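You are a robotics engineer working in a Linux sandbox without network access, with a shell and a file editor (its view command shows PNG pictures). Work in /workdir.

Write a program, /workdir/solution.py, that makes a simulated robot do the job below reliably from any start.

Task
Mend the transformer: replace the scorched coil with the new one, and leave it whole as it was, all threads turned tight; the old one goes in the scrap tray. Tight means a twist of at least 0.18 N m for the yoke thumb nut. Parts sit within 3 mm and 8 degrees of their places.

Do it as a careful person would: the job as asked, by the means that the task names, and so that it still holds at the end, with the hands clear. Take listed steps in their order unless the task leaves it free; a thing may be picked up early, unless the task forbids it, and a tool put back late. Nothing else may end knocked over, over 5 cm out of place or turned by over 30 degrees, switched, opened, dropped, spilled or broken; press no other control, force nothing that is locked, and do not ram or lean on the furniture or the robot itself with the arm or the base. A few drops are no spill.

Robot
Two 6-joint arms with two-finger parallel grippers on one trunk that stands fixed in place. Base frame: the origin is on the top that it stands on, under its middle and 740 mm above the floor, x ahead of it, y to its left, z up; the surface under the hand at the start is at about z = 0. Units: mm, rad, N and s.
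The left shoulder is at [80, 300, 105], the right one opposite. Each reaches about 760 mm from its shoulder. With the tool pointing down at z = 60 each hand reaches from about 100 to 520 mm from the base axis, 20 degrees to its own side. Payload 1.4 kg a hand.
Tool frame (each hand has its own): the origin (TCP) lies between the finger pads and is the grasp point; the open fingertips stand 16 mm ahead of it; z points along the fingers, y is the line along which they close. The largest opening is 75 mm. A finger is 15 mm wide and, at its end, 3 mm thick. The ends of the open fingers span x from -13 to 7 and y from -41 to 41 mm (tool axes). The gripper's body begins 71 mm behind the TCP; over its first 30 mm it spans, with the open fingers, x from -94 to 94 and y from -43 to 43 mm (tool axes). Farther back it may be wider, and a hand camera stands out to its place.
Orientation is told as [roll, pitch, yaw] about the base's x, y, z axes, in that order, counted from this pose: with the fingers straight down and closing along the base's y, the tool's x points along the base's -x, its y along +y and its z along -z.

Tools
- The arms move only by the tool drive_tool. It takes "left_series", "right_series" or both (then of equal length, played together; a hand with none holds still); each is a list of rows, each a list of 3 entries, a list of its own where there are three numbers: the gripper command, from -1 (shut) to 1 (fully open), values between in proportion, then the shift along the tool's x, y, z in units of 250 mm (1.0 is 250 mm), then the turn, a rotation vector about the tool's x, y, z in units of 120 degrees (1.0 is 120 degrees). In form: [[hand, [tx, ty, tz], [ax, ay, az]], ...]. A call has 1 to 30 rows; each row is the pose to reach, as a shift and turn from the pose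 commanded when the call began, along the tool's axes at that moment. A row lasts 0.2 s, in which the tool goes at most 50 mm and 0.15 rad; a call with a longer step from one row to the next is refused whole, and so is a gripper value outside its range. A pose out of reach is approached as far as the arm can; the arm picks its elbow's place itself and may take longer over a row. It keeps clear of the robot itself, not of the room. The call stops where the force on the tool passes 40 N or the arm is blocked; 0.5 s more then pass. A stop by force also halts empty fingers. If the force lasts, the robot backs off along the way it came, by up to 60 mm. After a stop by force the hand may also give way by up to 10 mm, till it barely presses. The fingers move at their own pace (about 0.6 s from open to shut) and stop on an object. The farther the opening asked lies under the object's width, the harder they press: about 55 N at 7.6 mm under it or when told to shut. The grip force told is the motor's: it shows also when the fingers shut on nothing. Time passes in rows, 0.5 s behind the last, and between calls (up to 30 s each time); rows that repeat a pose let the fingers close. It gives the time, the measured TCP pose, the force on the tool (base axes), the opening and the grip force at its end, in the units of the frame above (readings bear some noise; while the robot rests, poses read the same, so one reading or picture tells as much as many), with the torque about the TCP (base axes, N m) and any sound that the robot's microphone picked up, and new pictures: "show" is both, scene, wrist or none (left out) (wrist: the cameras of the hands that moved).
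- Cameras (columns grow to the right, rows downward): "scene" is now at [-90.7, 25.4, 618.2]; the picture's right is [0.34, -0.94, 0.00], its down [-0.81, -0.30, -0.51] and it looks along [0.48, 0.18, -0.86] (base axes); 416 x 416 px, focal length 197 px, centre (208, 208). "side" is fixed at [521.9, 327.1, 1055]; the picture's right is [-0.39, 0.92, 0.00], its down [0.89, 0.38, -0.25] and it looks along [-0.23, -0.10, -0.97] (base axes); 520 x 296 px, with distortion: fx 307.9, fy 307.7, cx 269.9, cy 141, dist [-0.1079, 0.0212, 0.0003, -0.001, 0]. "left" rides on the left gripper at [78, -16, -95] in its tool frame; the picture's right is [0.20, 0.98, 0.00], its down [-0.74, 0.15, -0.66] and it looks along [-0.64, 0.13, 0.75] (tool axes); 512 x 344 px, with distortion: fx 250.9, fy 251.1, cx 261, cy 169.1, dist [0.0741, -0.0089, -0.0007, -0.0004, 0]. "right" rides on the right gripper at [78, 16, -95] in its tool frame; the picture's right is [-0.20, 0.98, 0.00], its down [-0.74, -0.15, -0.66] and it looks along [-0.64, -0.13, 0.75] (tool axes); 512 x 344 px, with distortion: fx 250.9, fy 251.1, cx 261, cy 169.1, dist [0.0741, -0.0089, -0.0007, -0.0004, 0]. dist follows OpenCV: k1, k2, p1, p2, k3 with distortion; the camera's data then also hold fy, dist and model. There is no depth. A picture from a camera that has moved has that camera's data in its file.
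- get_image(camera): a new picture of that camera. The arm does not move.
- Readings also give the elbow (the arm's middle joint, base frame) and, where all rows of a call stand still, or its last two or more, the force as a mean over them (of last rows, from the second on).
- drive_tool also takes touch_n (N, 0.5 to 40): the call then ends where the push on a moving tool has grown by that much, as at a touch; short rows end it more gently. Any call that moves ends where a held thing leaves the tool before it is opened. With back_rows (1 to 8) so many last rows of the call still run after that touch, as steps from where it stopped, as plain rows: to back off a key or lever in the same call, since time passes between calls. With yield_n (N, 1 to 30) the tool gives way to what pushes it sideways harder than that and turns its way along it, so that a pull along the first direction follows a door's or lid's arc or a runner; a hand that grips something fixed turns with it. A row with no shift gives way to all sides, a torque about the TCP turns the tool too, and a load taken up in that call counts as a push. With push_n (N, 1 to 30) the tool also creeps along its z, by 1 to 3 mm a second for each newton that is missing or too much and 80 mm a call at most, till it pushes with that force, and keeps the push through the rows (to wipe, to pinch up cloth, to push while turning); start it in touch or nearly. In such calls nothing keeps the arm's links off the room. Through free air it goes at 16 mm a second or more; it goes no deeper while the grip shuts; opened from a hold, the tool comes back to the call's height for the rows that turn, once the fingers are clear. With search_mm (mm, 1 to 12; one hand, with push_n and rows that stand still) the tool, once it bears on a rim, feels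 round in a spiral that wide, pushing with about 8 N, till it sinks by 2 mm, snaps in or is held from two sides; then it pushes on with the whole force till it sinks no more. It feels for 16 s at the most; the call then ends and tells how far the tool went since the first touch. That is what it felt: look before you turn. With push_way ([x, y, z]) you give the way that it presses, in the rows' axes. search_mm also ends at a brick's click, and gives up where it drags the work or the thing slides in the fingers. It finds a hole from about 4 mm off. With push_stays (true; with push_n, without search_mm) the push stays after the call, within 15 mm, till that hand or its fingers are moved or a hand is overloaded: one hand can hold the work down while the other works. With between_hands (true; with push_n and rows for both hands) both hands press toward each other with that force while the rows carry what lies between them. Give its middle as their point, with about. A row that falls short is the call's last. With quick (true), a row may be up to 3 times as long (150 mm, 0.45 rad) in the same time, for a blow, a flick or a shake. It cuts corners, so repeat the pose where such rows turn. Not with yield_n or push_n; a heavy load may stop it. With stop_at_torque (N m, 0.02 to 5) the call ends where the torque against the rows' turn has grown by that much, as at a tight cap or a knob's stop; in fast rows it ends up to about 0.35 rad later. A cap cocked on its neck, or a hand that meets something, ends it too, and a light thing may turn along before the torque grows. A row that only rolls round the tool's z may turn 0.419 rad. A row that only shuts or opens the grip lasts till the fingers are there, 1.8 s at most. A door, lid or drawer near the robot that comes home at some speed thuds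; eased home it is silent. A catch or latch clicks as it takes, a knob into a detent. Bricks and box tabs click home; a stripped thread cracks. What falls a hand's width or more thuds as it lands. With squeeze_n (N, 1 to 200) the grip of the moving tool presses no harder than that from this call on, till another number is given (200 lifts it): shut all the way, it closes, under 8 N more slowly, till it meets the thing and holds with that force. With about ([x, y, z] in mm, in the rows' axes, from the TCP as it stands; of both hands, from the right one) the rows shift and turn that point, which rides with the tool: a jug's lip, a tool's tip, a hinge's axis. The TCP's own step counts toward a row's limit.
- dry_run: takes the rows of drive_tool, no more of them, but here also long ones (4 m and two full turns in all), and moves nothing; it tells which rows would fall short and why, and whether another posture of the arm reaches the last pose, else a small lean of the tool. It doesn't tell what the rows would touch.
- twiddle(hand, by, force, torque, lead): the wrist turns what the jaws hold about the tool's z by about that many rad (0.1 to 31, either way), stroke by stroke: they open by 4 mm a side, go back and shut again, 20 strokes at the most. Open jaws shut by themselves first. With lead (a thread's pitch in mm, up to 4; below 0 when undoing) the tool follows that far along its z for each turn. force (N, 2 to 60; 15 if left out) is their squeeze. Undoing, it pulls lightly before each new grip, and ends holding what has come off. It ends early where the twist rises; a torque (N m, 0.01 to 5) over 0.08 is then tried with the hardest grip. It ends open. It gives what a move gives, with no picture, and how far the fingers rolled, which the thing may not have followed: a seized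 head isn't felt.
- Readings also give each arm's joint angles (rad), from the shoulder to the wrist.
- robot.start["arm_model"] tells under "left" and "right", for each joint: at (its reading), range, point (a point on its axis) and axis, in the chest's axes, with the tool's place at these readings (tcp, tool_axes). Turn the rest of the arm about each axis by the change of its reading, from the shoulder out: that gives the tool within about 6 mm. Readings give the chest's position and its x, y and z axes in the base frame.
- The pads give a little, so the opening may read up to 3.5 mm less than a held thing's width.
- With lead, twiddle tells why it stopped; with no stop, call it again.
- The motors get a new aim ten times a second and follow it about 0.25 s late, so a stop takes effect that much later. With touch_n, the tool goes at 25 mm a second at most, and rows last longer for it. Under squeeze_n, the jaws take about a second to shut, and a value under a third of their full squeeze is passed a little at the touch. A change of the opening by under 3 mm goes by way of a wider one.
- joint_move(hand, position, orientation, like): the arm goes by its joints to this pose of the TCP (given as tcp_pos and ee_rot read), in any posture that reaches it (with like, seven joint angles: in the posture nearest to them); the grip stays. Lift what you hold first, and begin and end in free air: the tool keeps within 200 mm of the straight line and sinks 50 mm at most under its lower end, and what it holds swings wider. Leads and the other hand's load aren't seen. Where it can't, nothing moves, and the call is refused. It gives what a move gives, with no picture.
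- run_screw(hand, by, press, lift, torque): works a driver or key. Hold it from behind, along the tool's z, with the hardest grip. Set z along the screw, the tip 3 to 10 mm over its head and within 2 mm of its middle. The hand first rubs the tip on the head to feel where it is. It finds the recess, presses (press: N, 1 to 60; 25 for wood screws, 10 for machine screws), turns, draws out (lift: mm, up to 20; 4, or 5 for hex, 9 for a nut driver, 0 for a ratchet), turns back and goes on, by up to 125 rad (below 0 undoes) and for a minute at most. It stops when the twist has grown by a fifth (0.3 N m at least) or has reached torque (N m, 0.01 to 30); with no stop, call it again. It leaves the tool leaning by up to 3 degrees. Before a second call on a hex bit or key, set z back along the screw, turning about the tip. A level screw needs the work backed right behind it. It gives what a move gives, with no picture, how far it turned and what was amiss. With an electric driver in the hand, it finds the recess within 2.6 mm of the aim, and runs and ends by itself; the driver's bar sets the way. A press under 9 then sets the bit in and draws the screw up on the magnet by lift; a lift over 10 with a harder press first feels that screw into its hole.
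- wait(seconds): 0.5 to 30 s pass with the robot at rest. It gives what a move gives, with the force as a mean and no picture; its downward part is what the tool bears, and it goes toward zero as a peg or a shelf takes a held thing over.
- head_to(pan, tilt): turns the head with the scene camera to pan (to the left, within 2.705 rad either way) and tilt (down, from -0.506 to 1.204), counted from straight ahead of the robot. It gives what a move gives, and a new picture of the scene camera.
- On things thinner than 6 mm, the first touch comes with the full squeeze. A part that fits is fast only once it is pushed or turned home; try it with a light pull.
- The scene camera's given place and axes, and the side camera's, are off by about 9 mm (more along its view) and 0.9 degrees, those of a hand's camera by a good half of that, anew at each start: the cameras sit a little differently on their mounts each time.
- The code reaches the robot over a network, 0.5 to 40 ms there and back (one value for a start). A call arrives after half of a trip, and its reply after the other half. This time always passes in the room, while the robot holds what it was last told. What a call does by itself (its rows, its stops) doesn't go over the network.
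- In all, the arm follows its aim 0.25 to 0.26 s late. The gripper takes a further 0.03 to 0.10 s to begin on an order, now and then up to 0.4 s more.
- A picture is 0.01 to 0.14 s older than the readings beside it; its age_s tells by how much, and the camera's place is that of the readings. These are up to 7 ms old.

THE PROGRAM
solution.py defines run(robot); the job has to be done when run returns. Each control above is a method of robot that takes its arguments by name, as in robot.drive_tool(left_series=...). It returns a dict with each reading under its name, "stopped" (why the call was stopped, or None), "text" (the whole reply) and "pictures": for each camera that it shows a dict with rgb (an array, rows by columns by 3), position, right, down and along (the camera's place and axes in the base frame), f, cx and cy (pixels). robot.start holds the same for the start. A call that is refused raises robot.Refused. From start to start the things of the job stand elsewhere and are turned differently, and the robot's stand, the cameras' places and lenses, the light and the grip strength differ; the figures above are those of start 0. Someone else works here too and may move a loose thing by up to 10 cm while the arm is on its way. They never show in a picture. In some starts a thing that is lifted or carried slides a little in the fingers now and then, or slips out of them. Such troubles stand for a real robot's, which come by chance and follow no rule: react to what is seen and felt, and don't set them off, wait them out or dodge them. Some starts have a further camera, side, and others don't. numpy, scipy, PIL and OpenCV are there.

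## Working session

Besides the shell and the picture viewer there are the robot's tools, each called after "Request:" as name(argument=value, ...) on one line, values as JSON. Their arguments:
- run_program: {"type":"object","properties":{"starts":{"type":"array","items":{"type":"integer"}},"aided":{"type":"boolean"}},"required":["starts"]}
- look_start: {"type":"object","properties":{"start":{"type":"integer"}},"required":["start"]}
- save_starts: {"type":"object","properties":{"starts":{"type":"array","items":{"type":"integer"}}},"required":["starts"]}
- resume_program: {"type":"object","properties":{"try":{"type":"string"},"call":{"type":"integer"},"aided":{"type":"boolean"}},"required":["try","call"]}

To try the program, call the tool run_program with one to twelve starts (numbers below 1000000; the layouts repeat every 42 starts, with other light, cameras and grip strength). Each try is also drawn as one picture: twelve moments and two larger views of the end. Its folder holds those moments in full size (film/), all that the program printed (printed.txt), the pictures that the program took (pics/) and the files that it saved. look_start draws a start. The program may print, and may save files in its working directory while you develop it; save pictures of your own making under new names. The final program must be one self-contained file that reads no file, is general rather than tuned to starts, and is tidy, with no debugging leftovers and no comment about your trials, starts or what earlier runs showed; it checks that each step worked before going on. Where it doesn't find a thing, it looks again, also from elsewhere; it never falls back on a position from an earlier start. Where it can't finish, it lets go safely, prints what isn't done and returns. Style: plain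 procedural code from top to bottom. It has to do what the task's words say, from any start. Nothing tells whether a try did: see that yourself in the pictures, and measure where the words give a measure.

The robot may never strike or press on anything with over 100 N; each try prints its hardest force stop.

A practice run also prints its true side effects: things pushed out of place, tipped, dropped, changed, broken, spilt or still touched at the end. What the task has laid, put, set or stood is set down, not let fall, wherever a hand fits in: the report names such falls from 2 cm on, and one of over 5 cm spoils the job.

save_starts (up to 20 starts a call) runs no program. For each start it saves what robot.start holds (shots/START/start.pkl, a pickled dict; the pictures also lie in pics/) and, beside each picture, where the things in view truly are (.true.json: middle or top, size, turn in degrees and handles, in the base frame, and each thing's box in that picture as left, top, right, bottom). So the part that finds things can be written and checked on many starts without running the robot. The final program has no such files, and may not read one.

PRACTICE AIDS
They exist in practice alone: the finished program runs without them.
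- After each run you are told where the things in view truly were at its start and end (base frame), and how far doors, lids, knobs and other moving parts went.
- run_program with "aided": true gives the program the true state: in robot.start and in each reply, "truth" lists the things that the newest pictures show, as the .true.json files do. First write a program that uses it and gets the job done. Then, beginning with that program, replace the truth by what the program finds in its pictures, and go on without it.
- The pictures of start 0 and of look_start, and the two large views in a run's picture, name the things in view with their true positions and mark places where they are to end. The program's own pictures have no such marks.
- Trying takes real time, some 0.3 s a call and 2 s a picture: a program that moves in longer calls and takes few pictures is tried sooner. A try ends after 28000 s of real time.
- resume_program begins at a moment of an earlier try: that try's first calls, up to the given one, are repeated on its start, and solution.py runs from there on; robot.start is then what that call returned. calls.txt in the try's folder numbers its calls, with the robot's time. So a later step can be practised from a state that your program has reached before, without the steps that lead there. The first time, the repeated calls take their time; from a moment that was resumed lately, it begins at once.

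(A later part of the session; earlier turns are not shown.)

```bash
cd /workdir && cat src/g_plan.py
```

```text
# ---------------------------------------------------------------- choosing grips and places

def opening(part):
    return min(75, part["width"] + 22)


def scraping(room, hand, gap):
    """How close the hand comes to the bench and the things on it. Its fingertips may come closer than the rest."""
    body = gripper(gap)
    own = body["edges"][::5, :3]
    others = np.vstack([UP * 500] + [carry(inv(hand) @ place, other["edges"][::4, :3]) for other, place in room])
    others, points = others[norm(others + UP * 70, axis=1) < 125], carry(hand, own)
    spaces = np.r_[np.minimum(clearance(room, points), points[:, 2] + 3 * (own[:, 2] > 0)),
                   clearance([(body, np.eye(4))], others)]
    margins = np.interp(np.r_[own[:, 2], others[:, 2]], (-50, 0), (9, 3.5))
    return 5 * np.clip(1 - spaces / margins, 0, 3).max() ** 2


def like_failed(arm, hand):
    """How like this pose of the hand is to those that have been tried in vain."""
    return sum(np.exp(-norm(twist_of(inv(tried) @ hand) / (60, 60, 60, 0.5, 0.5, 0.5))) for tried in arm["tried"])


def awkwardness(arm, room, part, hands):
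    """How cramped and how far out of reach these poses of the hand are, and how like those that have failed."""
    return 2.5 * like_failed(arm, hands[0]) + sum(
        crowding(arm, hand_points(arm, hand)).sum() + scraping(room, hand, opening(part))
        + 100 * max(0, 0.045 - leeway(arm, hand)) for hand in hands)


def goals(things, arm, part, where):
    """The poses in which a part may end on the transformer or in the tray."""
    if where == "transformer":
        return turnings(things[where]["place"] @ lifted(part["seat"], part.get("thread", 0)), part["turns"])
    tray = things[where]["place"]
    return turnings(pose(UP * TRAY_FLOOR - heading(azimuth(arm, tray)) * 10) @ tray, 12)


def best_goal(things, arm, part, where, grasp):
    """The handiest of those poses with this grasp, and its cost. All else being equal, the part isn't turned."""
    room, rise = surroundings(things, part), part["entry"] + 6 if where == "transformer" else 10
    return min(((awkwardness(arm, room, part, [goal @ grasp, lifted(goal @ grasp, rise)]) + 0.3 * (k > 0), goal)
                for k, goal in enumerate(goals(things, arm, part, where))), key=lambda choice: choice[0])


def askew(arm, hand):
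    return abs(wrap(yaw_of(hand[:3, :3] @ DOWN_AXES) - azimuth(arm, hand)))


def plan_grasp(things, arm, part, where):
    """The tool's pose on a part that suits both its present place and the one it is to go to."""
    place, room, choices = place_of(things, part), surroundings(things, part), []
    for tilt in np.arange(-0.4, 0.85 if where == "bench" and not mounted(part) else 0.45, 0.1):
        later = 0 if where == "bench" else best_goal(things, arm, part, where, gripping(part["grip"], 0, tilt))[0]
        for grasp in [turned @ gripping(part["grip"], 0, tilt) for turned in turnings(np.eye(4), part["turns"])]:
            hand = place @ grasp
            now = awkwardness(arm, room, part, [hand, lifted(hand, part["entry"] + 6 if mounted(part) else 25)])
            choices.append((now + later + 4 * abs(tilt) + 0.15 * askew(arm, hand), grasp))
    cost, grasp = min(choices, key=lambda choice: choice[0])
    log('grasp', part['name'], where, round(cost, 2), 'yaw', round(yaw_of(grasp[:3, :3] @ DOWN_AXES), 2), 'tilt', round(np.arccos(-grasp[2, 2]), 2))
    return grasp


def least_roll(part, grasp, side):
    """The roll nearest to upright at which a part can be set down, gripped from `side`; None if there is none."""
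    for roll in np.linspace(0, -side, 1 + int(abs(side) / 0.04)):
        hand = lying(part, roll) @ grasp
        if hand[2, 2] < -0.5 and scraping([], hand, part["width"] + 4) < 1:
            return roll
    return None


def plan_rescue(things, arm, part):
    """For a part that has toppled or lies cramped: a grasp, and the roll at which it can then be set down."""
    room, choices = surroundings(things, part), []
    if part["turns"] == 2:
        grasps = [(side, gripping(part["grip"] + 6 * (side != 0), 0, tilt))
                  for side in np.arange(-2, 3) * np.pi / 2 for tilt in np.arange(-0.4, 0.9, 0.2)]
    else:
        grasps = [(side, gripping(part["grip"], np.pi / 2)) for side in np.arange(-26, 27) * 0.12]
    for side, grasp in grasps:
        grasp = rolled(part, side) @ grasp
        places = [place for place in turnings(part["place"], part["turns"])
                  if (place @ grasp)[2, 2] < -0.55 and in_reach(arm, place @ grasp)]
        roll = least_roll(part, grasp, side) if places else None
        for place in places if roll is not None else ():
            hand = place @ grasp
            cost = awkwardness(arm, room, part, [hand, backed(hand, 30), backed(hand, 70)]) + 0.15 * askew(arm, hand)
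            cost += 2 * (1 + hand[2, 2]) + 4 * hand[2, 1] ** 2 + np.interp(abs(roll), (0.2, 0.8, 1.75, 2), (0, 4, 7, 13))
            choices.append((cost, place, grasp, roll))
    cost, place, grasp, roll = min(choices, key=lambda choice: choice[0], default=(np.inf, None, None, None))
    if cost > 45:
        raise Setback(f"the {part['name']} lies so that it can't be gripped")
    log('rescue', part['name'], round(cost, 2), 'lean', round(lean_of(place), 2), '->', round(roll, 2), 'hand', show(place @ grasp @ pose(axes=DOWN_AXES)), 'scraping', round(scraping(room, place @ grasp, opening(part)), 2))
    part["place"] = place
    return grasp, roll


def free_place(things, arm, user):
    """A free place on the bench for the arm's load, from which the arm `user` can take it again."""
    load, room = arm["load"], surroundings(things)
    part, rest = load["thing"], lying(load["thing"], load["roll"])
    half_x, half_y = part["body"]["size"][:2] + 12
    foot = np.array([(x, y, 5) for x in np.linspace(-half_x, half_x, 2 + int(half_x / 15)) for y in (-half_y, half_y)])
    grasp, choices = rest @ load["grasp"], []
    for reach in range(170, 400, 20):
        for way in np.arange(-1.7, 1.7, 0.08):
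            middle = pose(user["base"] + heading(way) * reach)
            later = crowding(user, hand_points(user, middle @ gripping(part["grip"], way))).sum() * (user is not arm)
            way_there = np.linspace(arm["pose"][:3, 3] * (1, 1, 0), middle[:3, 3], 14) + UP * 8
            carrying = apart(middle, arm["pose"]) * (0.001 + 0.008 * np.mean(clearance(room, way_there) < 25))
            for yaw in (-1.6, -1.1, -0.55, 0, 0.55, 1.1, 1.6):
                place = middle @ flat(0, 0, 0, azimuth(arm, middle) + yaw - yaw_of(grasp[:3, :3] @ DOWN_AXES))
                hand, feet = hand_points(arm, place @ grasp), carry(place, foot)
                cost = (crowding(arm, hand).sum() + 2 * crowding(user, feet).sum() + later + 0.15 * abs(yaw)
                        + np.sum(np.clip(1 - clearance(room, np.vstack([hand, feet])) / 45, 0, 2) ** 2)
                        + apart(place, things["transformer"]["place"]) / 1500 + carrying
                        + max(0, radius(arm, place) - 300) / 200 + max(0, abs(reach - 260) - 40) / 150
                        + 2.5 * like_failed(arm, place @ grasp))
                choices.append((cost, place))
    choices.sort(key=lambda choice: choice[0])
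    for cost, place in choices[:600]:
        if in_reach(arm, place @ grasp, lifted(place @ grasp, 25)) and not behind_trunk(user, place):
            log('free place', part['name'], round(cost, 2), show(place))
            return place @ rest
    raise Setback(f"there is no free place for the {part['name']}")


def behind_trunk(arm, place):
    """Whether the arm would come close to the robot's trunk in reaching for this place."""
    return min(norm(point) for point in np.linspace(arm["base"][:2], place[:2, 3], 30)) < 105


def plan_strokes(things, arm, nut):
    """The least tilt of the hand that gives long strokes on a nut, and the yaws between which they run."""
    place = things["transformer"]["place"] @ lifted(nut["seat"], THREAD + nut["entry"] + 3)
    best = (0.0, 0.0, 0.0)
    for tilt in np.arange(0, 0.56, 0.08):
        low = None
        for yaw in azimuth(arm, place) - yaw_of(place) + np.linspace(-1.85, 1.85, 21):
            if in_reach(arm, place @ gripping(nut["grip"], yaw, tilt)):
                low = yaw if low is None else low
                best = max(best, (tilt, low, yaw), key=lambda strokes: round(strokes[2] - strokes[1], 2))
            else:
                low = None
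        if best[2] - best[1] > 2.5:
            break
    log('strokes', np.array(best), 'radius', round(radius(arm, place)))
    if best[2] - best[1] < 0.7:
        raise Setback(f"the {nut['name']} is out of reach")
    return best
```

```bash
cd /workdir && cat src/h_work.py
```

```text
# ---------------------------------------------------------------- turning the nuts

TIGHT, FIRM = 0.36, 0.5  # the twist that a nut needs and the one it is turned to: N m as read, with the friction


def approach(things, arm, part, grasp):
    """Bring the open fingers round a part, looking at it on the way."""
    planned = place_of(things, part)
    hand, arm["grip"] = planned @ grasp, opening(part) / 37.5 - 1
    travel(arm, aloft(arm, backed(hand, np.clip(SAFE_HEIGHT - hand[2, 3], 0, 70 if part["fallen"] else 130))))
    near = part["body"]["size"][2] + 24 - part["grip"] + 8 * part["fallen"]
    for length, doubt in [(70, 2)] * part["fallen"] + [(near, 2 if part["fallen"] else 2.5), (0, 1), (0, 1)]:
        watch(things, arm, part, doubt)
        if apart(place_of(things, part), planned) > 40:
            raise Setback(f"the {part['name']} has been moved")
        alike = turnings(place_of(things, part), 180 if "thread" in part and part["fallen"] else part["turns"])
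        place = max(alike, key=lambda turned: turned[:3, 0] @ planned[:3, 0])
        if not mounted(part):
            part["place"] = place
        move(arm, backed(place @ grasp, length) if part["fallen"] else lifted(place @ grasp, length))


def check_grip(things, arm, part):
    if arm["gap"] < part["width"] - 10:
        part.update(place=place_of(things, part), rise=None, missing=True, fallen=True)
    if not -5.5 < arm["gap"] - part["width"] < 3:
        raise Setback(f"the fingers have missed the {part['name']}")


def seize(things, arm, part):
    set_gap(arm, 0)
    check_grip(things, arm, part)


def stroke(things, arm, nut, yaws, rises, tilt, gap, spin=0.37, **options):
    """Set the fingers to `gap`, then turn the hand about a nut's stud."""
    seat = things["transformer"]["place"] @ nut["seat"]
    count = max(1, int(np.ceil(abs(yaws[1] - yaws[0]) / spin)))
    postures = [posture(arm, eased(arm, seat @ gripping(nut["grip"] + rise, yaw, tilt)))[0]
                for yaw, rise in np.linspace(*zip(yaws, rises), count + 1)[1:]]
    drive(arm, [arm["aim"]] + lead(arm, postures), gap, quick=True, **options)
    if gap == 0:
        check_grip(things, arm, nut)
    if arm["stopped"] and "stop_at_torque" not in options:
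        raise Setback(f"the {nut['name']} doesn't turn: {arm['stopped']}")


def comes_free(things, arm, nut, grasp):
    """Pull lightly at the nut in the fingers, and tell whether it comes along."""
    hand, height = place_of(things, nut) @ grasp, arm["pose"][2, 3]
    move(arm, lifted(hand, 8), 4, free=False)
    log('  pull', round(arm["pose"][2, 3] - height, 1))
    if arm["pose"][2, 3] - height > 4:
        return True
    move(arm, hand, 4, free=False)
    return False


def unscrew(things, arm, nut):
    """Turn a nut off its thread, slowly where it comes loose. Gives the grasp in which the fingers then hold it."""
    tilt, low, high = plan_strokes(things, arm, nut)
    grasp = gripping(nut["grip"], low, tilt)
    approach(things, arm, nut, grasp)
    seize(things, arm, nut)
    if nut["rise"] == THREAD and comes_free(things, arm, nut, grasp):
        return grasp
    for count in range(int(3 * THREAD / LEAD / (high - low))):
        end = min(high, low + (THREAD - nut["rise"]) / LEAD + 1.2)
        rises, grasp = (nut["rise"], min(nut["rise"] + (end - low) * LEAD, THREAD)), gripping(nut["grip"], end, tilt)
        stroke(things, arm, nut, (low, end), rises, tilt, 0, 0.37 if rises[1] < THREAD - 0.1 else 0.15)
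        nut["rise"] = rises[1]
        if nut["rise"] == THREAD and comes_free(things, arm, nut, grasp):
            return grasp
        if count % 4 == 0:
            watch(things, arm, nut)
        stroke(things, arm, nut, (end, low), (nut["rise"],) * 2, tilt, 42)
    raise Setback(f"the {nut['name']} doesn't come off")


def follow_nut(things, arm, nut):
    """Look at a nut that is being turned down, and note it if it has stayed higher than was reckoned."""
    view = watch(things, arm, nut)
    on = seen_on_seat(things, view, nut, nut["rise"])
    on = seen_on_seat(things, view, nut, THREAD) if on is None else on
    if on is not None and on[2, 3] > nut["rise"] + 1.8:
        nut["rise"] = min(THREAD, on[2, 3] - 0.5)


def turn_tight(things, arm, nut, yaw, tilt):
    """Turn a seated nut on in small steps till it is firm or the fingers slip. Tells whether it is tight then."""
    watch(things, arm, nut)
    move(arm, place_of(things, nut) @ gripping(nut["grip"], yaw, tilt))
    seize(things, arm, nut)
    last, most = 0.0, 0.0
    for turned in np.arange(1, 19) * 0.035:
        stroke(things, arm, nut, (yaw, yaw - turned), (nut["rise"],) * 2, tilt, None, 1.0)
        last, most = arm["torque"][2], max(most, (last + arm["torque"][2]) / 2)
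        log('  twist', last)
        if most > FIRM:
            break
    log('TIGHT' if most >= TIGHT else 'NOT TIGHT', most)
    if most < TIGHT:
        stroke(things, arm, nut, (yaw - turned, yaw), (nut["rise"],) * 2, tilt, 42)
        nut["rise"] -= turned * LEAD
    return most >= TIGHT


def turn_down(things, arm, nut, least):
    """Turn a nut down its stud till it is tight or, by the count of its turns, at the rise `least`."""
    tilt, low, high = plan_strokes(things, arm, nut)
    approach(things, arm, nut, gripping(nut["grip"], high, tilt))
    for count in range(int(3 * THREAD / LEAD / (high - low))):
        end = max(low, high - (nut["rise"] - least) / LEAD)
        rises = np.array([nut["rise"], nut["rise"] - (high - end) * LEAD])
        press = 3 if rises[0] > THREAD - PITCH else 0
        spin = 0.37 if 1.3 < rises[1] and rises[0] < THREAD - 0.3 else 0.135
        stroke(things, arm, nut, (high, end), rises - press, tilt, 0, spin, stop_at_torque=0.25)
        hand, midway, stopped = inv(place_of(things, nut)) @ arm["pose"], (end + high) / 2, arm["stopped"]
        yaw = midway + wrap(yaw_of(hand[:3, :3] @ DOWN_AXES) - midway)
        nut["rise"] -= (high - yaw) * LEAD
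        log('  rise', round(nut["rise"], 2))
        if stopped:
            relax(arm)
        if count % 4 == 3 or stopped:
            follow_nut(things, arm, nut)
        if stopped and nut["rise"] > 2.5:
            stroke(things, arm, nut, (yaw, high), (nut["rise"],) * 2, tilt, 0)
            nut["rise"] += (high - yaw) * LEAD
            continue
        if nut["rise"] > least + 0.05:
            stroke(things, arm, nut, (yaw, high), (nut["rise"],) * 2, tilt, 42)
            nut["tight"] = bool(stopped) and turn_tight(things, arm, nut, high, tilt)
        if nut["tight"] or nut["rise"] <= least + 0.05:
            relax(arm)
            set_gap(arm, 45)
            move(arm, lifted(arm["pose"], 22), free=False)
            return
    raise Setback(f"the {nut['name']} doesn't go down its thread")


# ---------------------------------------------------------------- taking and putting

def plan_pick(things, arm, part, where):
    """A grasp that suits `where` a part is to go. One that has toppled or lies cramped has to go to the bench first:
    then the roll at which it is to be set down there is given too."""
    if mounted(part):
        return plan_grasp(things, arm, part, where), None
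    if lean_of(part["place"]) < 0.2 and (lies_free(things, part) or not part["fallen"]):
        grasp = plan_grasp(things, arm, part, where)
        if scraping(surroundings(things, part), part["place"] @ grasp, opening(part)) < 2.5:
            return grasp, None
    part["fallen"] = True
    return plan_rescue(things, arm, part)


def pick_up(things, arm, part, where):
    """Take a part from the bench or off the transformer."""
    roll, miss = None, np.zeros(3)
    if mounted(part) and "thread" in part:
        grasp = unscrew(things, arm, part)
    else:
        grasp, roll = plan_pick(things, arm, part, where)
        arm["tried"].append(place_of(things, part) @ grasp)
        part["missing"] = part["fallen"]
        approach(things, arm, part, grasp)
        seize(things, arm, part)
        miss = (inv(arm["pose"]) @ place_of(things, part) @ grasp)[:3, 3] * (1, 0, 1)
    hand, seized = place_of(things, part) @ grasp, pose(miss) @ inv(grasp)
    if roll is None:
        stations = [lifted(hand, part["entry"] + 12 if mounted(part) else 25)]
    else:
        stations = [lifted(hand, 6), lifted(backed(hand, 70), 6)]
    arm["load"] = {"thing": part, "where": where if roll is None else "bench", "grasp": grasp, "roll": roll or 0.0,
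                   "rescued": roll is not None, "seized": seized, "in_hand": seized, "sag": arm["sag"]}
    part.update(place=None, rise=None, missing=False, fallen=False)
    arm["tried"] = []
    for station in stations:
        move(arm, station, 5, free=False)
    update_map(arm, things)


def let_go(arm):
    """Open the fingers round a load that stands on something, and draw them clear of it."""
    load, arm["load"] = arm["load"], None
    part, arm["sag"], arm["tried"] = load["thing"], load["sag"], []
    part.update(place=arm["pose"] @ load["in_hand"], missing=True, fallen=True)
    relax(arm)
    set_gap(arm, part["width"] + (10 if load["rescued"] else 18))
    way = -arm["pose"][:3, 2] if load["rescued"] else UP
    move(arm, pose(way * (part["body"]["size"][2] + 26 - part["grip"])) @ arm["pose"], free=False)


def set_down(things, arm, user):
    """Set the load down in the tray, or on a free place of the bench from which the arm `user` can take it."""
    load, tray = arm["load"], things["tray"]
    part, grasp = load["thing"], load["grasp"]
    place = best_goal(things, arm, part, "tray", grasp)[1] if load["where"] == "tray" else free_place(things, arm, user)
    arm["tried"].append(place @ grasp)
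    travel(arm, aloft(arm, place @ grasp))
    if load["where"] == "tray":
        in_tray = inv(tray["place"]) @ place
        watch(things, arm, tray, 2.5)
        place = tray["place"] @ in_tray
    else:
        follow_load(things, arm, look(arm))
    hand = eased(arm, place @ inv(load["in_hand"]))
    hand = lifted(hand, lowest(part["body"], place) - lowest(part["body"], hand @ load["in_hand"]))
    travel(arm, eased(arm, lifted(hand, 60)))
    move(arm, lifted(hand, 20))
    touch_down(arm, hand)
    log('set down', part['name'], show(arm["pose"] @ load["in_hand"]), round(arm["pose"][2, 3] - hand[2, 3], 1))
    let_go(arm)
    if not load["rescued"]:
        part.update(missing=False, fallen=False, place=flat(*part["place"][:3, 3], yaw_of(part["place"])))
        try:
            watch(things, arm, part, 1.5)
        finally:
            part["fallen"] = part["missing"]


def rub(arm, middle, shifts):
    follow(arm, [posture(arm, eased(arm, pose(shift) @ middle))[0] for shift in shifts], free=False)


def feel_round(arm, middle, reach, start):
    """Rub the load to and fro through the tool pose `middle`, each time in a new direction."""
    rub(arm, middle, [heading(start + phase / 4) * reach * np.sin(phase) for phase in np.linspace(0, 4 * np.pi, 29)[1:]])


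def work_in(arm):
    """Let the yoke bear with its own weight, and rub it about, so that it doesn't hang on the studs' shoulders."""
    middle, arm["sag"] = arm["pose"], arm["load"]["sag"]
    lines = [way * 8 * np.sin(phase) for way in middle[:3, :2].T for phase in np.linspace(0, 2 * np.pi, 15)[1:]]
    rub(arm, middle, lines + [heading(phase) * (10 - phase / 2) for phase in np.linspace(0, 20, 45)])


def fit_on(things, arm):
    """Put the load on its leg or its studs."""
    load, core = arm["load"], things["transformer"]
    part, entry = load["thing"], load["thing"]["entry"]
    seat = inv(core["place"]) @ best_goal(things, arm, part, "transformer", load["grasp"])[1]
    ends = np.outer((-1, 1), part["body"]["size"] * (1, 0, 0))

    def hand(height):
        return core["place"] @ lifted(seat, height) @ inv(load["in_hand"])

    def seen():
        """How far the load is beside its seat, and how far its higher end is above it."""
        watch(things, arm, core)
        on = inv(core["place"] @ seat) @ arm["pose"] @ load["in_hand"]
        return norm(on[:2, 3]), carry(on, ends)[:, 2].max()

    travel(arm, aloft(arm, hand(0)))
    watch(things, arm, core, 2.5)
    for attempt in range(3):
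        for height in (entry + 13, entry + 7):
            move(arm, hand(height))
            watch(things, arm, core)
        middle = hand(0)
        move(arm, hand(entry - 6), 2.5, free=False)
        middle[2, 3], (beside, above) = arm["pose"][2, 3], seen()
        for k, start in enumerate((0, 0.4, 0.2, 0.6)):
            if above < entry - 2.5:
                break
            log('FEEL', k)
            feel_round(arm, lifted(middle, -3 - k), 3.5 + k, start + attempt)
            beside, above = seen()
        if above < entry - 2.5 and beside < 3.5:
            touch_down(arm, hand(0))
            if seen()[1] < 3:
                if part["name"] == "yoke":
                    work_in(arm)
                let_go(arm)
                if note_seated(things, arm, part, 1):
                    return
                raise Setback(f"the {part['name']} hasn't stayed on its seat")
        move(arm, lifted(arm["pose"], entry + 7 - above), 5, free=False)
    load["where"] = "bench"
    raise Setback(f"the {part['name']} doesn't go on")


# ---------------------------------------------------------------- the job

def lies_free(things, part):
    """Whether a part lies on the bench, clear of all other things."""
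    if mounted(part):
        return False
    outline_below = carry(part["place"], part["body"]["edges"][:, :3]) * (1, 1, 0) + UP * 2
    return clearance(surroundings(things, part), outline_below).min() > 8


def is_at(things, part, where):
    if where == "transformer" or mounted(part):
        return where == "transformer" and mounted(part)
    if where == "bench":
        return lies_free(things, part)
    middle = carry(inv(things["tray"]["place"]) @ part["place"], UP * part["middle"])
    return bool(np.all(np.abs(middle) < (55, 40, 37)))


def fallen_on_seat(things, arm, part, within_mm):
    """If a fallen part is this near to its seat, look whether it has come to rest on that."""
    if not part["fallen"]:
        return False
    seat = things["transformer"]["place"] @ part["seat"]
    if apart(part["place"], seat) > within_mm:
        return False
    travel(arm, aloft(arm, flat(*seat[:3, 3]) @ gripping(165 - seat[2, 3], azimuth(arm, seat))))
    return note_seated(things, arm, part, 2.5)


def find_again(things, arms, thing):
    """Find a thing that isn't where it was, if that is so."""
    if not thing["missing"] or fallen_on_seat(things, arms[0], thing, 50):
        return
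    arm = min(arms, key=lambda arm: radius(arm, thing["place"]) - 200 * (arm is arms[0]) + 200 * (not arm["views"]))
    if arm is not arms[0]:
        withdraw(arms[0])
    if not pick_out(things, arm, thing, look_at(things, arm, thing["place"][:3, 3] * (1, 1, 0) + UP * 20)):
        withdraw(arm)
        search(things, arms, thing)
    elif arm is not arms[0]:
        withdraw(arm)
    fallen_on_seat(things, arms[0], thing, 8)


def take(things, arms, part, where):
    """Pick a part up. One that lies awkwardly is first put in a handy place, by the arm that is nearer to it."""
    arm = arms[0]
    far = not mounted(part) and (radius(arm, part["place"]) > 420 or behind_trunk(arm, part["place"])
                                 or len(arm["tried"]) > 1)
    if far:
        arm = min(arms, key=lambda arm: radius(arm, part["place"]))
    if arm is not arms[0]:
        withdraw(arms[0])
        if arm["landmark"] != part["name"]:
            search(things, [arm], part)
    refresh(things, arm)
    pick_up(things, arm, part, "bench" if far else where)


def bring(things, arms, name, where):
    """Bring a part to the bench, the tray or the transformer."""
    part = things[name]
    for _ in range(8):
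        if not any(arm["load"] for arm in arms):
            find_again(things, arms, part)
            if is_at(things, part, where):
                return
            take(things, arms, part, where)
        arm = arms[0] if arms[0]["load"] else arms[1]
        if arm["load"]["where"] == "transformer":
            fit_on(things, arm)
        else:
            set_down(things, arm, arms[0])
        if arm is not arms[0]:
            withdraw(arm)
        update_map(arms[0], things)
    raise Setback(f"the {name} doesn't get to the {where}")


def screw_on(things, arms, name):
    """Put a nut on and run it down to the yoke, but no farther: alone, it would only lever the yoke's far end up."""
    bring(things, arms, name, "transformer")
    turn_down(things, arms[0], things[name], 0.1)


def tighten(things, arms, name):
    """Turn a nut tight. If it isn't within a turn past its seat, it may have stayed higher than was reckoned."""
    nut = things[name]
    bring(things, arms, name, "transformer")
    nut.update(tight=False, rise=max(nut["rise"], -0.5))
    turn_down(things, arms[0], nut, -1.2)
    if not nut["tight"]:
        raise Setback(f"the {name} doesn't get tight")


def back_off(arms):
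    """After a setback: empty fingers open, a hand that is low rises, and an arm that hinders the other gives way."""
    for arm in arms:
        if arm["views"]:
            relax(arm)
            if not arm["load"]:
                set_gap(arm, max(arm["gap"] + 18, 45))
            rise = SAFE_HEIGHT - underside(arm, arm["pose"])
            if rise > 10:
                move(arm, backed(arm["pose"], min(60, rise)) if not arm["load"] else lifted(arm["pose"], min(60, rise)), free=False)
    for arm in arms:
        if arm["in_the_way"]:
            arm["in_the_way"] = False
            give_way(arm)


def persist(things, arms, step, *what):
    """Do a step, trying it again after a setback."""
    for attempt in range(8):
        try:
            if attempt:
                back_off(arms)
                find_again(things, arms, things["transformer"])
                find_again(things, arms, things["tray"])
            log('STEP', step.__name__, what)
            return step(things, arms, *what)
        except Setback as setback:
            print(f"Setback: {setback}.")
            log('SETBACK', setback)
    raise Setback("it went wrong again and again")


def clear_away(things, arms):
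    """Set down whatever a hand still holds, and draw the hands back."""
    for arm in arms:
        for _ in range(3):
            try:
                back_off([arm])
                if arm["load"]:
                    arm["load"]["where"] = "bench"
                    set_down(things, arm, arm)
                if arm["views"]:
                    withdraw(arm)
                break
            except Setback as setback:
                print(f"Setback: {setback}.")


STEPS = [("find the things", survey),
         ("take the first nut off", bring, "first nut", "bench"),
         ("take the second nut off", bring, "second nut", "bench"),
         ("lift the yoke off", bring, "yoke", "bench"),
         ("put the scorched coil in the tray", bring, "old coil", "tray"),
         ("put the new coil on", bring, "new coil", "transformer"),
         ("put the yoke back", bring, "yoke", "transformer"),
         ("screw the first nut on", screw_on, "first nut"),
         ("screw the second nut on", screw_on, "second nut"),
         ("tighten the second nut", tighten, "second nut"),
         ("tighten the first nut", tighten, "first nut")]


def run(robot):
    things, arms = make_things(), make_arms(robot)
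    report = "The transformer is mended."
    for count, (_, *step) in enumerate(STEPS):
        try:
            persist(things, arms, *step)
            save(things, arms, count + 1)
        except Setback:
            report = "Not done: " + "; ".join(title for title, *_ in STEPS[count:]) + "."
            break
    clear_away(things, arms)
    print(report)
```

```bash
cd /workdir && cat dev/wrap.py; cat dg.sh mk.sh dev/x10.py; grep -n "out of reach" runs/036_start63/log.txt | cut -c1-700 | head -20
```

```text
# ---- dev only
import pickle, time, traceback
np.set_printoptions(precision=2, suppress=True, linewidth=220)
LOGF = open('log.txt', 'w'); LOG = []; NCALL = [0]; LAST = [None]; START = [None]
def log(*a): print(*a, file=LOGF, flush=True)
class Spy:
    def __init__(s, robot): s.r = robot; s.start = robot.start; s.Refused = robot.Refused; LAST[0] = START[0] = robot.start
    def __getattr__(s, name):
        def call(**kw):
            try: r = getattr(s.r, name)(**kw)
            except s.Refused as e:
                log('REFUSED', name, e); raise
            NCALL[0] += 1; LAST[0] = r
            h = kw.get('hand') or kw.get('camera') or ('left' if 'left_series' in kw else 'right')
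            if h not in ('left', 'right'): h = 'left'
            opts = {k: v for k, v in kw.items() if not k.endswith('series')}
            n = len(kw.get(h + '_series', []))
            extra = [l for l in r['text'].split('\n') if l and not l.startswith(('left_', 'right_', 'chest', 'head', 'clock', 'left joints', 'right joints', 'stops so'))]
            if name != 'get_image':
                log('#%d' % NCALL[0], name, h, n, opts, 't', r.get('clock'), 'p', r.get(h + '_tcp_pos'), r.get(h + '_ee_rot'), 'F', r.get(h + '_contact_force'), 'T', r.get(h + '_torque'), 'gap', r.get(h + '_finger_gap'), r.get(h + '_grasp_force'), extra)
            else: log('#%d' % NCALL[0], 'image', kw['camera'], 't', r.get('clock'))
            LOG.append(dict(n=NCALL[0], name=name, kw=kw, r=r))
            return r
        return call
def truth(name, r=None):
    return [t for t in (r or LAST[0]).get('truth', []) if t['name'] == name and 'centre' in t]
def true_flat(name, r=None, k=0):
    t = truth(name, r)[k]
    return flat(*t['centre'][:2], t['foot_top_z'][0], np.radians(t['yaw']))
def show(m): return '(%.1f %.1f %.1f | yaw %.1f lean %.1f)' % (*m[:3, 3], np.degrees(yaw_of(m)), np.degrees(lean_of(m)))
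def six(v): return '[%.1f %.1f %.1f | %.1f %.1f %.1f]' % (*v[:3], *np.degrees(v[3:]))
def overlay(view, items, name, k=2):
    im = cv2.resize((255 * (view['rgb'][:, :, ::-1] / 255.) ** 0.7).astype(np.uint8), None, fx=k, fy=k, interpolation=cv2.INTER_CUBIC)
    back = inv(view['camera'])
    for (body, place), col in zip(items, [(0, 255, 255), (255, 0, 255), (255, 255, 0), (0, 255, 0)]):
        others = view.get('fingers', []) + [(b, back @ p) for b, p in items if b is not body]
        uv = (project(view, carry(back @ place, outline(view, body, back @ place, others)[0])) + .5) * k - .5
        for u in uv: cv2.circle(im, (int(round(u[0] * 4)), int(round(u[1] * 4))), 3, col, -1, cv2.LINE_AA, 2)
    cv2.imwrite('o_%03d_%s.jpg' % (NCALL[0], name), im)
def draw_map(arm, things, marks=()):
    im = np.hstack([cv2.resize(np.uint8(255 - 255 * arm['crowding'][k][::-1, ::-1]), None, fx=3, fy=3, interpolation=cv2.INTER_NEAREST) for k in (0, 3, 7)])
    cv2.imwrite('map_%s_%03d.png' % (arm['name'], NCALL[0]), im)
def strip(o):
    if isinstance(o, dict): return {k: (None if k in ('robot', 'solids') else strip(v)) for k, v in o.items()}
    if isinstance(o, (list, tuple)): return type(o)(strip(v) for v in o)
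    return o
def checkpoint(*objs):
    pickle.dump(strip(objs), open('cp_%d.pkl' % NCALL[0], 'wb')); log('CHECKPOINT', NCALL[0])
def restore(robot, run, n):
    objs = pickle.load(open('/workdir/runs/%s/cp_%d.pkl' % (run, n), 'rb')); NCALL[0] = n
    def put(o):
        if isinstance(o, dict):
            if 'robot' in o: o['robot'] = robot
            for k, v in o.items():
                if k != 'robot': put(v)
        if isinstance(o, (list, tuple)):
            for v in o: put(v)
    put(objs); return objs
job = run
def run(robot):
    try: main(Spy(robot))
    except Exception: log(traceback.format_exc()); print(traceback.format_exc()[-900:])
    pickle.dump(LOG, open('log.pkl', 'wb'))
def save(things, arms, k):
    keep = [(a.pop('robot'), [v.pop('paint') for v in a['views']]) for a in arms]
    sol = {n: t.pop('solids') for n, t in things.items() if 'solids' in t}
    for a in arms:
        for v in a['views']: v['rgb'] = v['rgb'].astype(np.uint8)
    pickle.dump((things, arms, k), open('cp_%d.pkl' % NCALL[0], 'wb')); log('CHECKPOINT', NCALL[0], 'next step', k)
    for a, (r, ps) in zip(arms, keep):
        a['robot'] = r
        for v, p in zip(a['views'], ps): v['paint'] = p; v['rgb'] = v['rgb'].astype(np.float32)
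    for n in sol: things[n]['solids'] = sol[n]
def resume(robot, run, n):
    things, arms, k = pickle.load(open('/workdir/runs/%s/cp_%d.pkl' % (run, n), 'rb')); NCALL[0] = n
    fresh = make_things()
    for name, t in things.items(): t.update({key: v for key, v in fresh[name].items() if key not in ('place', 'rise', 'missing', 'fallen', 'play', 'tight') or key not in t})
    for a in arms:
        a['robot'] = robot
        for v in a['views']:
            w = make_view(dict(rgb=v['rgb'], position=(0, 0, 0), right=(1, 0, 0), down=(0, 1, 0), along=(0, 0, 1), f=1, cx=0, cy=0)); v['paint'], v['rgb'] = w['paint'], w['rgb']
    return things, arms, k
#!/bin/bash
# digest of a run
grep -v "^#\|   spot\|  rise\|  twist\|   likely\|   fit\|  watch\|  load\|     on thing\|CHECKPOINT\|^fingers \|^strokes\|  on seat" /workdir/runs/$1/log.txt | cut -c1-220
#!/bin/bash
cd /workdir; cat src/[a-h]_*.py dev/wrap.py "$@" > solution.py; python3 -c "import ast;ast.parse(open('solution.py').read())"
def main(robot):
    job(robot)
def go(things, arms, first):
    for k, (_, step, *what) in list(enumerate(STEPS))[first:]:
        try: persist(things, arms, step, *what)
        except Setback as e:
            log('GAVE UP', e); print('gave up at', what); break
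        save(things, arms, k + 1)
    clear_away(things, arms)
303:#163 drive_tool right 5 {'show': 'none'} t 373.4 p [-4.7, -89.2, 64.3] [0.07, 0.328, -0.269] F [-0.5, 2.9, 2.1] T [-0.06, -0.04, -0.04] gap 72.1 0.0 ["right hand out of reach, approached as far as the arm can: row 3 (row 3: the arm would meet the robot's body; short by 7.0 mm and 0.017 rad)"]
319:#174 drive_tool right 5 {'show': 'none'} t 388.3 p [-4.7, -91.1, 63.8] [0.105, 0.427, -0.243] F [-0.6, -0.5, 1.5] T [-0.03, 0.03, -0.01] gap 72.1 0.2 ["right hand out of reach, approached as far as the arm can: row 3 (row 3: the arm would meet the robot's body; short by 6.0 mm and 0.0 rad)"]
329:#181 drive_tool right 29 {'show': 'none'} t 402.1 p [-19.9, -113.0, 157.7] [-0.049, -0.105, 2.871] F [0.5, -2.7, -2.1] T [-0.06, 0.01, -0.03] gap 72.1 0.0 ["right hand out of reach, approached as far as the arm can: row 27 (row 27: the arm would meet the robot's body; short by 13.0 mm and 0.0 rad)"]
345:#192 drive_tool right 5 {'show': 'none'} t 421.2 p [-2.5, -90.3, 64.8] [0.112, 0.422, -0.24] F [-1.2, -0.2, 2.8] T [-0.05, -0.04, -0.03] gap 72.1 0.1 ["right hand out of reach, approached as far as the arm can: row 3 (row 3: the arm would meet the robot's body; short by 8.0 mm and 0.0 rad)"]
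355:#199 drive_tool right 29 {'show': 'none'} t 434.4 p [-20.9, -113.2, 158.7] [-0.056, -0.103, 2.861] F [1.2, -1.8, -1.5] T [-0.06, 0.0, 0.06] gap 72.1 0.0 ["right hand out of reach, approached as far as the arm can: row 27 (row 27: the arm would meet the robot's body; short by 13.0 mm and 0.0 rad)"]
370:#209 drive_tool right 5 {'show': 'none'} t 452.3 p [-2.6, -88.0, 66.1] [0.119, 0.427, -0.244] F [0.0, -0.1, 1.7] T [-0.06, -0.04, -0.02] gap 72.1 0.0 ["right hand out of reach, approached as far as the arm can: row 3 (row 3: the arm would meet the robot's body; short by 9.0 mm and 0.0 rad)"]
380:#216 drive_tool right 29 {'show': 'none'} t 465.4 p [-19.8, -113.9, 159.6] [-0.051, -0.094, 2.866] F [0.5, -2.0, -2.2] T [-0.03, 0.05, 0.01] gap 72.1 0.0 ["right hand out of reach, approached as far as the arm can: row 27 (row 27: the arm would meet the robot's body; short by 14.0 mm and 0.0 rad)"]
395:#226 drive_tool right 5 {'show': 'none'} t 482.7 p [-11.5, -84.7, 66.4] [0.106, 0.166, -0.274] F [1.2, -0.1, 1.6] T [-0.02, 0.04, 0.01] gap 72.1 0.0 ["right hand out of reach, approached as far as the arm can: row 3 (row 3: the arm would meet the robot's body; short by 5.0 mm and 0.0 rad)"]
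```

```bash
cd /workdir && ./dg.sh 036_start103 | head -60; ls runs/036_start103 | head -60
```

```text
STEP survey ()
pick out transformer left [0.02 0.69 0.77 0.67 0.72] (322.1 117.4 -4.2 | yaw -35.5 lean 1.6)
pick out transformer left [0.02] (246.7 70.7 -0.3 | yaw -125.9 lean 0.4)
SETBACK the transformer isn't where it was
STEP survey ()
pick out transformer left [0.02 0.72 0.74 0.65 0.71] (326.3 110.1 0.1 | yaw -35.4 lean 0.3)
pick out transformer left [0.02] (248.5 70.7 -0.0 | yaw -125.2 lean 0.4)
SETBACK the transformer isn't where it was
STEP survey ()
pick out transformer left [0.02 0.71 0.76 0.63 0.73] (327.2 109.6 0.4 | yaw -35.3 lean 0.1)
pick out transformer left [0.01] (318.9 161.0 1.0 | yaw 58.4 lean 0.6)
SETBACK the transformer isn't where it was
STEP survey ()
pick out transformer left [0.02 0.72 0.76 0.67 0.72] (327.0 109.6 0.1 | yaw -35.4 lean 0.1)
pick out transformer left [0.02] (248.1 69.1 0.1 | yaw -125.2 lean 0.6)
SETBACK the transformer isn't where it was
STEP survey ()
pick out transformer left [0.02 0.08 0.78 0.65 0.71] (326.9 109.6 0.1 | yaw -35.4 lean 0.1)
pick out transformer left [0.01] (316.6 162.1 1.8 | yaw 59.4 lean 0.5)
SETBACK the transformer isn't where it was
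STEP survey ()
pick out transformer left [0.02 0.71 0.77 0.65 0.72] (327.2 109.4 -0.0 | yaw -35.4 lean 0.1)
pick out transformer left [0.02] (248.6 70.2 -0.2 | yaw -125.5 lean 0.5)
SETBACK the transformer isn't where it was
STEP survey ()
pick out transformer left [0.02 0.69 0.79 0.64 0.7 ] (328.0 109.7 -0.1 | yaw -35.3 lean 0.1)
pick out transformer left [0.02] (249.1 69.7 -0.6 | yaw -125.1 lean 0.5)
SETBACK the transformer isn't where it was
STEP survey ()
pick out transformer left [0.02 0.72 0.78 0.64 0.69] (327.7 109.1 0.2 | yaw -35.4 lean 0.0)
pick out transformer left [0.02] (248.6 70.0 0.1 | yaw -125.1 lean 0.5)
SETBACK the transformer isn't where it was
calls.txt
film
film.png
log.pkl
log.txt
o_012_spot_tran.jpg
o_015_spot_tran.jpg
o_028_spot_tran.jpg
o_031_spot_tran.jpg
o_044_spot_tran.jpg
o_047_spot_tran.jpg
o_060_spot_tran.jpg
o_063_spot_tran.jpg
o_076_spot_tran.jpg
o_079_spot_tran.jpg
o_092_spot_tran.jpg
o_095_spot_tran.jpg
o_108_spot_tran.jpg
o_111_spot_tran.jpg
o_124_spot_tran.jpg
o_127_spot_tran.jpg
pics
printed.txt
solution.py
```

View /workdir/runs/036_start103/o_015_spot_tran.jpg

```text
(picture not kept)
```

```bash
cd /workdir && sed -n 1,60p runs/036_start103/log.txt | cut -c1-200
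```

```text
STEP survey ()
#1 drive_tool left 1 {'show': 'none'} t 1.1 p [396.4, 295.9, 114.4] [-0.007, 0.017, 0.002] F [-0.6, 0.1, -0.5] T [-0.02, -0.01, 0.01] gap 10.1 0.1 []
#2 drive_tool left 12 {'show': 'none'} t 4.1 p [200.1, 299.0, 164.5] [0.002, -0.15, 0.0] F [1.4, -0.6, 2.5] T [-0.02, 0.01, 0.04] gap 10.1 0.1 []
#3 drive_tool left 14 {'show': 'none'} t 7.5 p [193.9, 259.0, 164.5] [-0.15, -0.01, 1.206] F [1.6, -0.2, 1.4] T [0.03, -0.01, -0.01] gap 74.9 0.0 []
#4 drive_tool left 1 {'show': 'wrist'} t 8.2 p [193.9, 259.0, 164.5] [-0.15, -0.01, 1.206] F [2.2, 0.0, -0.5] T [0.04, -0.03, -0.03] gap 74.9 0.2 []
#5 drive_tool left 10 {'show': 'none'} t 10.9 p [193.7, 258.6, 164.9] [-0.103, -0.106, 0.45] F [-2.2, 0.9, -1.0] T [-0.04, 0.04, 0.04] gap 74.9 0.0 []
#6 drive_tool left 1 {'show': 'wrist'} t 11.6 p [193.8, 258.6, 164.9] [-0.103, -0.106, 0.45] F [-1.4, 1.3, -1.1] T [-0.02, 0.03, -0.01] gap 74.9 0.1 []
#7 drive_tool left 10 {'show': 'none'} t 14.3 p [193.9, 257.5, 165.1] [-0.001, -0.143, -0.304] F [-0.5, 0.7, -2.9] T [-0.01, -0.01, 0.03] gap 74.9 0.1 []
#8 drive_tool left 1 {'show': 'wrist'} t 15.0 p [193.9, 257.5, 165.2] [-0.002, -0.145, -0.303] F [-1.0, 0.4, -2.1] T [-0.07, 0.02, 0.01] gap 74.9 0.1 []
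#9 drive_tool left 9 {'show': 'none'} t 17.4 p [145.9, 190.5, 165.9] [-0.004, -0.157, -0.906] F [0.7, 0.0, 1.8] T [0.01, 0.0, -0.03] gap 74.9 0.1 []
#10 drive_tool left 1 {'show': 'wrist'} t 18.1 p [145.9, 190.5, 165.9] [-0.004, -0.157, -0.906] F [1.2, -0.4, 2.0] T [-0.01, 0.04, -0.05] gap 74.9 0.0 []
#11 drive_tool left 9 {'show': 'none'} t 20.7 p [104.7, 135.0, 165.9] [0.044, -0.145, -1.6] F [-0.1, 1.5, -2.3] T [0.0, 0.03, 0.03] gap 74.9 0.0 []
#12 drive_tool left 1 {'show': 'wrist'} t 21.4 p [104.7, 135.0, 166.0] [0.044, -0.145, -1.602] F [-0.3, 1.4, -2.3] T [0.02, 0.01, 0.03] gap 74.9 0.0 []
fingers [0.91 0.91 0.88 0.97 0.92] [6.1 1.7 4.0 | 0.1 0.1 -0.0]
   spot transformer (309.3 326.0 4.2 | yaw 4.5 lean 1.8) 0.18 0.02
   spot transformer (256.0 301.2 13.6 | yaw -82.8 lean 2.6) 0.1 0.01
   spot transformer (234.3 354.9 1.2 | yaw 154.7 lean 2.0) 0.09 0.01
   spot transformer (308.9 324.8 7.5 | yaw -175.6 lean 2.2) 0.18 0.02
   spot transformer (319.6 116.7 -4.5 | yaw -35.6 lean 1.0) 0.9 0.69
   spot transformer (250.6 105.0 -1.4 | yaw 54.8 lean 7.6) 0.3 0.0
   spot transformer (308.3 112.7 -4.8 | yaw -1.1 lean 1.1) 0.1 0.03
   spot transformer (319.6 116.8 -4.6 | yaw 144.4 lean 1.0) 0.75 0.38
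   spot transformer (322.1 117.4 -4.2 | yaw -35.5 lean 1.6) 0.98 0.77
   spot transformer (322.1 117.4 -4.2 | yaw -35.5 lean 1.6) 0.98 0.77
   spot transformer (322.0 117.5 -4.2 | yaw -35.5 lean 1.5) 0.97 0.77
   spot transformer (322.1 117.4 -4.2 | yaw 144.5 lean 1.6) 0.84 0.52
   spot transformer (325.9 115.1 -1.4 | yaw -35.4 lean 0.5) 0.9 0.67
   spot transformer (325.8 115.1 -1.4 | yaw -35.4 lean 0.5) 0.89 0.67
   spot transformer (323.4 119.8 -3.9 | yaw -7.9 lean 1.6) 0.17 0.06
   spot transformer (326.2 114.8 -1.5 | yaw 144.6 lean 0.4) 0.8 0.45
   spot transformer (328.0 112.4 1.3 | yaw -35.4 lean 0.4) 0.9 0.72
   spot transformer (328.0 112.4 1.3 | yaw -35.4 lean 0.4) 0.9 0.72
   spot transformer (328.1 112.6 1.3 | yaw -35.4 lean 0.4) 0.91 0.72
   spot transformer (328.4 112.1 0.8 | yaw 144.5 lean 0.4) 0.76 0.41
pick out transformer left [0.02 0.69 0.77 0.67 0.72] (322.1 117.4 -4.2 | yaw -35.5 lean 1.6)
#13 drive_tool left 17 {'show': 'none'} t 34.0 p [194.8, 304.4, 164.0] [0.026, -0.129, 0.003] F [1.2, 0.1, 0.9] T [0.03, -0.04, -0.03] gap 74.9 0.0 []
#14 drive_tool left 10 {'show': 'none'} t 36.6 p [304.1, 131.6, 166.2] [0.011, -0.035, -0.628] F [-3.0, 1.9, -2.5] T [0.04, -0.02, -0.01] gap 74.9 0.0 []
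#15 drive_tool left 1 {'show': 'wrist'} t 37.4 p [304.1, 131.6, 166.3] [0.011, -0.035, -0.628] F [-2.3, 2.2, -2.4] T [-0.01, -0.02, 0.05] gap 74.9 0.0 []
   spot transformer (315.4 165.7 1.7 | yaw 63.6 lean 0.8) 0.09 0.01
   spot transformer (246.7 70.7 -0.3 | yaw -125.9 lean 0.4) 0.14 0.02
   spot transformer (299.9 175.8 -0.1 | yaw 80.8 lean 0.8) 0.11 0.01
   spot transformer (292.3 149.9 -0.7 | yaw -126.3 lean 0.2) 0.08 0.01
pick out transformer left [0.02] (246.7 70.7 -0.3 | yaw -125.9 lean 0.4)
SETBACK the transformer isn't where it was
#16 drive_tool left 1 {'show': 'none'} t 40.0 p [304.7, 132.2, 166.3] [0.012, -0.037, -0.626] F [0.4, 0.4, 1.1] T [-0.01, -0.02, -0.02] gap 74.9 0.0 []
#17 drive_tool left 1 {'show': 'none'} t 40.7 p [304.7, 132.2, 166.3] [0.012, -0.037, -0.626] F [0.6, -0.7, 0.1] T [0.0, 0.02, 0.0] gap 74.9 0.1 []
STEP survey ()
#18 drive_tool left 10 {'show': 'none'} t 43.3 p [174.6, 221.6, 166.1] [0.014, -0.138, -0.62] F [1.2, -0.7, 2.6] T [-0.02, 0.03, 0.03] gap 74.9 0.1 []
#19 drive_tool left 20 {'show': 'none'} t 47.9 p [200.0, 258.1, 164.0] [-0.125, -0.019, 1.201] F [-1.4, 1.3, -1.2] T [0.01, -0.02, -0.03] gap 74.9 0.0 []
#20 drive_tool left 1 {'show': 'wrist'} t 48.6 p [200.0, 258.1, 164.0] [-0.125, -0.019, 1.201] F [-0.7, -0.1, -1.2] T [-0.01, -0.03, -0.06] gap 74.9 0.1 []
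#21 drive_tool left 10 {'show': 'none'} t 51.2 p [190.3, 261.4, 164.2] [-0.08, -0.098, 0.447] F [-1.4, -0.3, -1.3] T [-0.03, 0.02, 0.0] gap 74.9 0.0 []
#22 drive_tool left 1 {'show': 'wrist'} t 52.0 p [190.3, 261.4, 164.2] [-0.08, -0.098, 0.447] F [-1.5, 0.6, -1.7] T [-0.01, 0.06, 0.02] gap 74.9 0.1 []
#23 drive_tool left 10 {'show': 'none'} t 54.6 p [191.3, 261.4, 164.5] [0.018, -0.129, -0.303] F [-0.2, 1.0, -2.6] T [-0.02, 0.04, 0.02] gap 74.9 0.1 []
#24 drive_tool left 1 {'show': 'wrist'} t 55.3 p [191.3, 261.4, 164.5] [0.018, -0.129, -0.303] F [-0.7, 0.3, -0.4] T [-0.02, 0.04, 0.03] gap 74.9 0.1 []
#25 drive_tool left 9 {'show': 'none'} t 57.8 p [146.9, 195.7, 166.9] [0.016, -0.148, -0.915] F [0.5, 0.1, 0.9] T [-0.01, 0.01, -0.03] gap 74.9 0.1 []
#26 drive_tool left 1 {'show': 'wrist'} t 58.5 p [146.9, 195.7, 166.9] [0.016, -0.147, -0.915] F [0.3, 0.7, 1.5] T [-0.03, 0.04, -0.02] gap 74.9 0.1 []
#27 drive_tool left 9 {'show': 'none'} t 61.1 p [108.1, 139.0, 164.7] [0.057, -0.122, -1.608] F [0.4, -0.1, -0.2] T [0.05, -0.01, 0.01] gap 74.9 0.1 []
#28 drive_tool left 1 {'show': 'wrist'} t 61.9 p [108.1, 138.9, 164.7] [0.057, -0.122, -1.608] F [0.4, -0.3, -0.5] T [0.0, 0.01, 0.06] gap 74.9 0.0 []
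   spot transformer (281.0 363.3 3.0 | yaw 34.7 lean 0.8) 0.14 0.02
   spot transformer (267.7 300.7 9.4 | yaw -83.8 lean 1.0) 0.13 0.01
```

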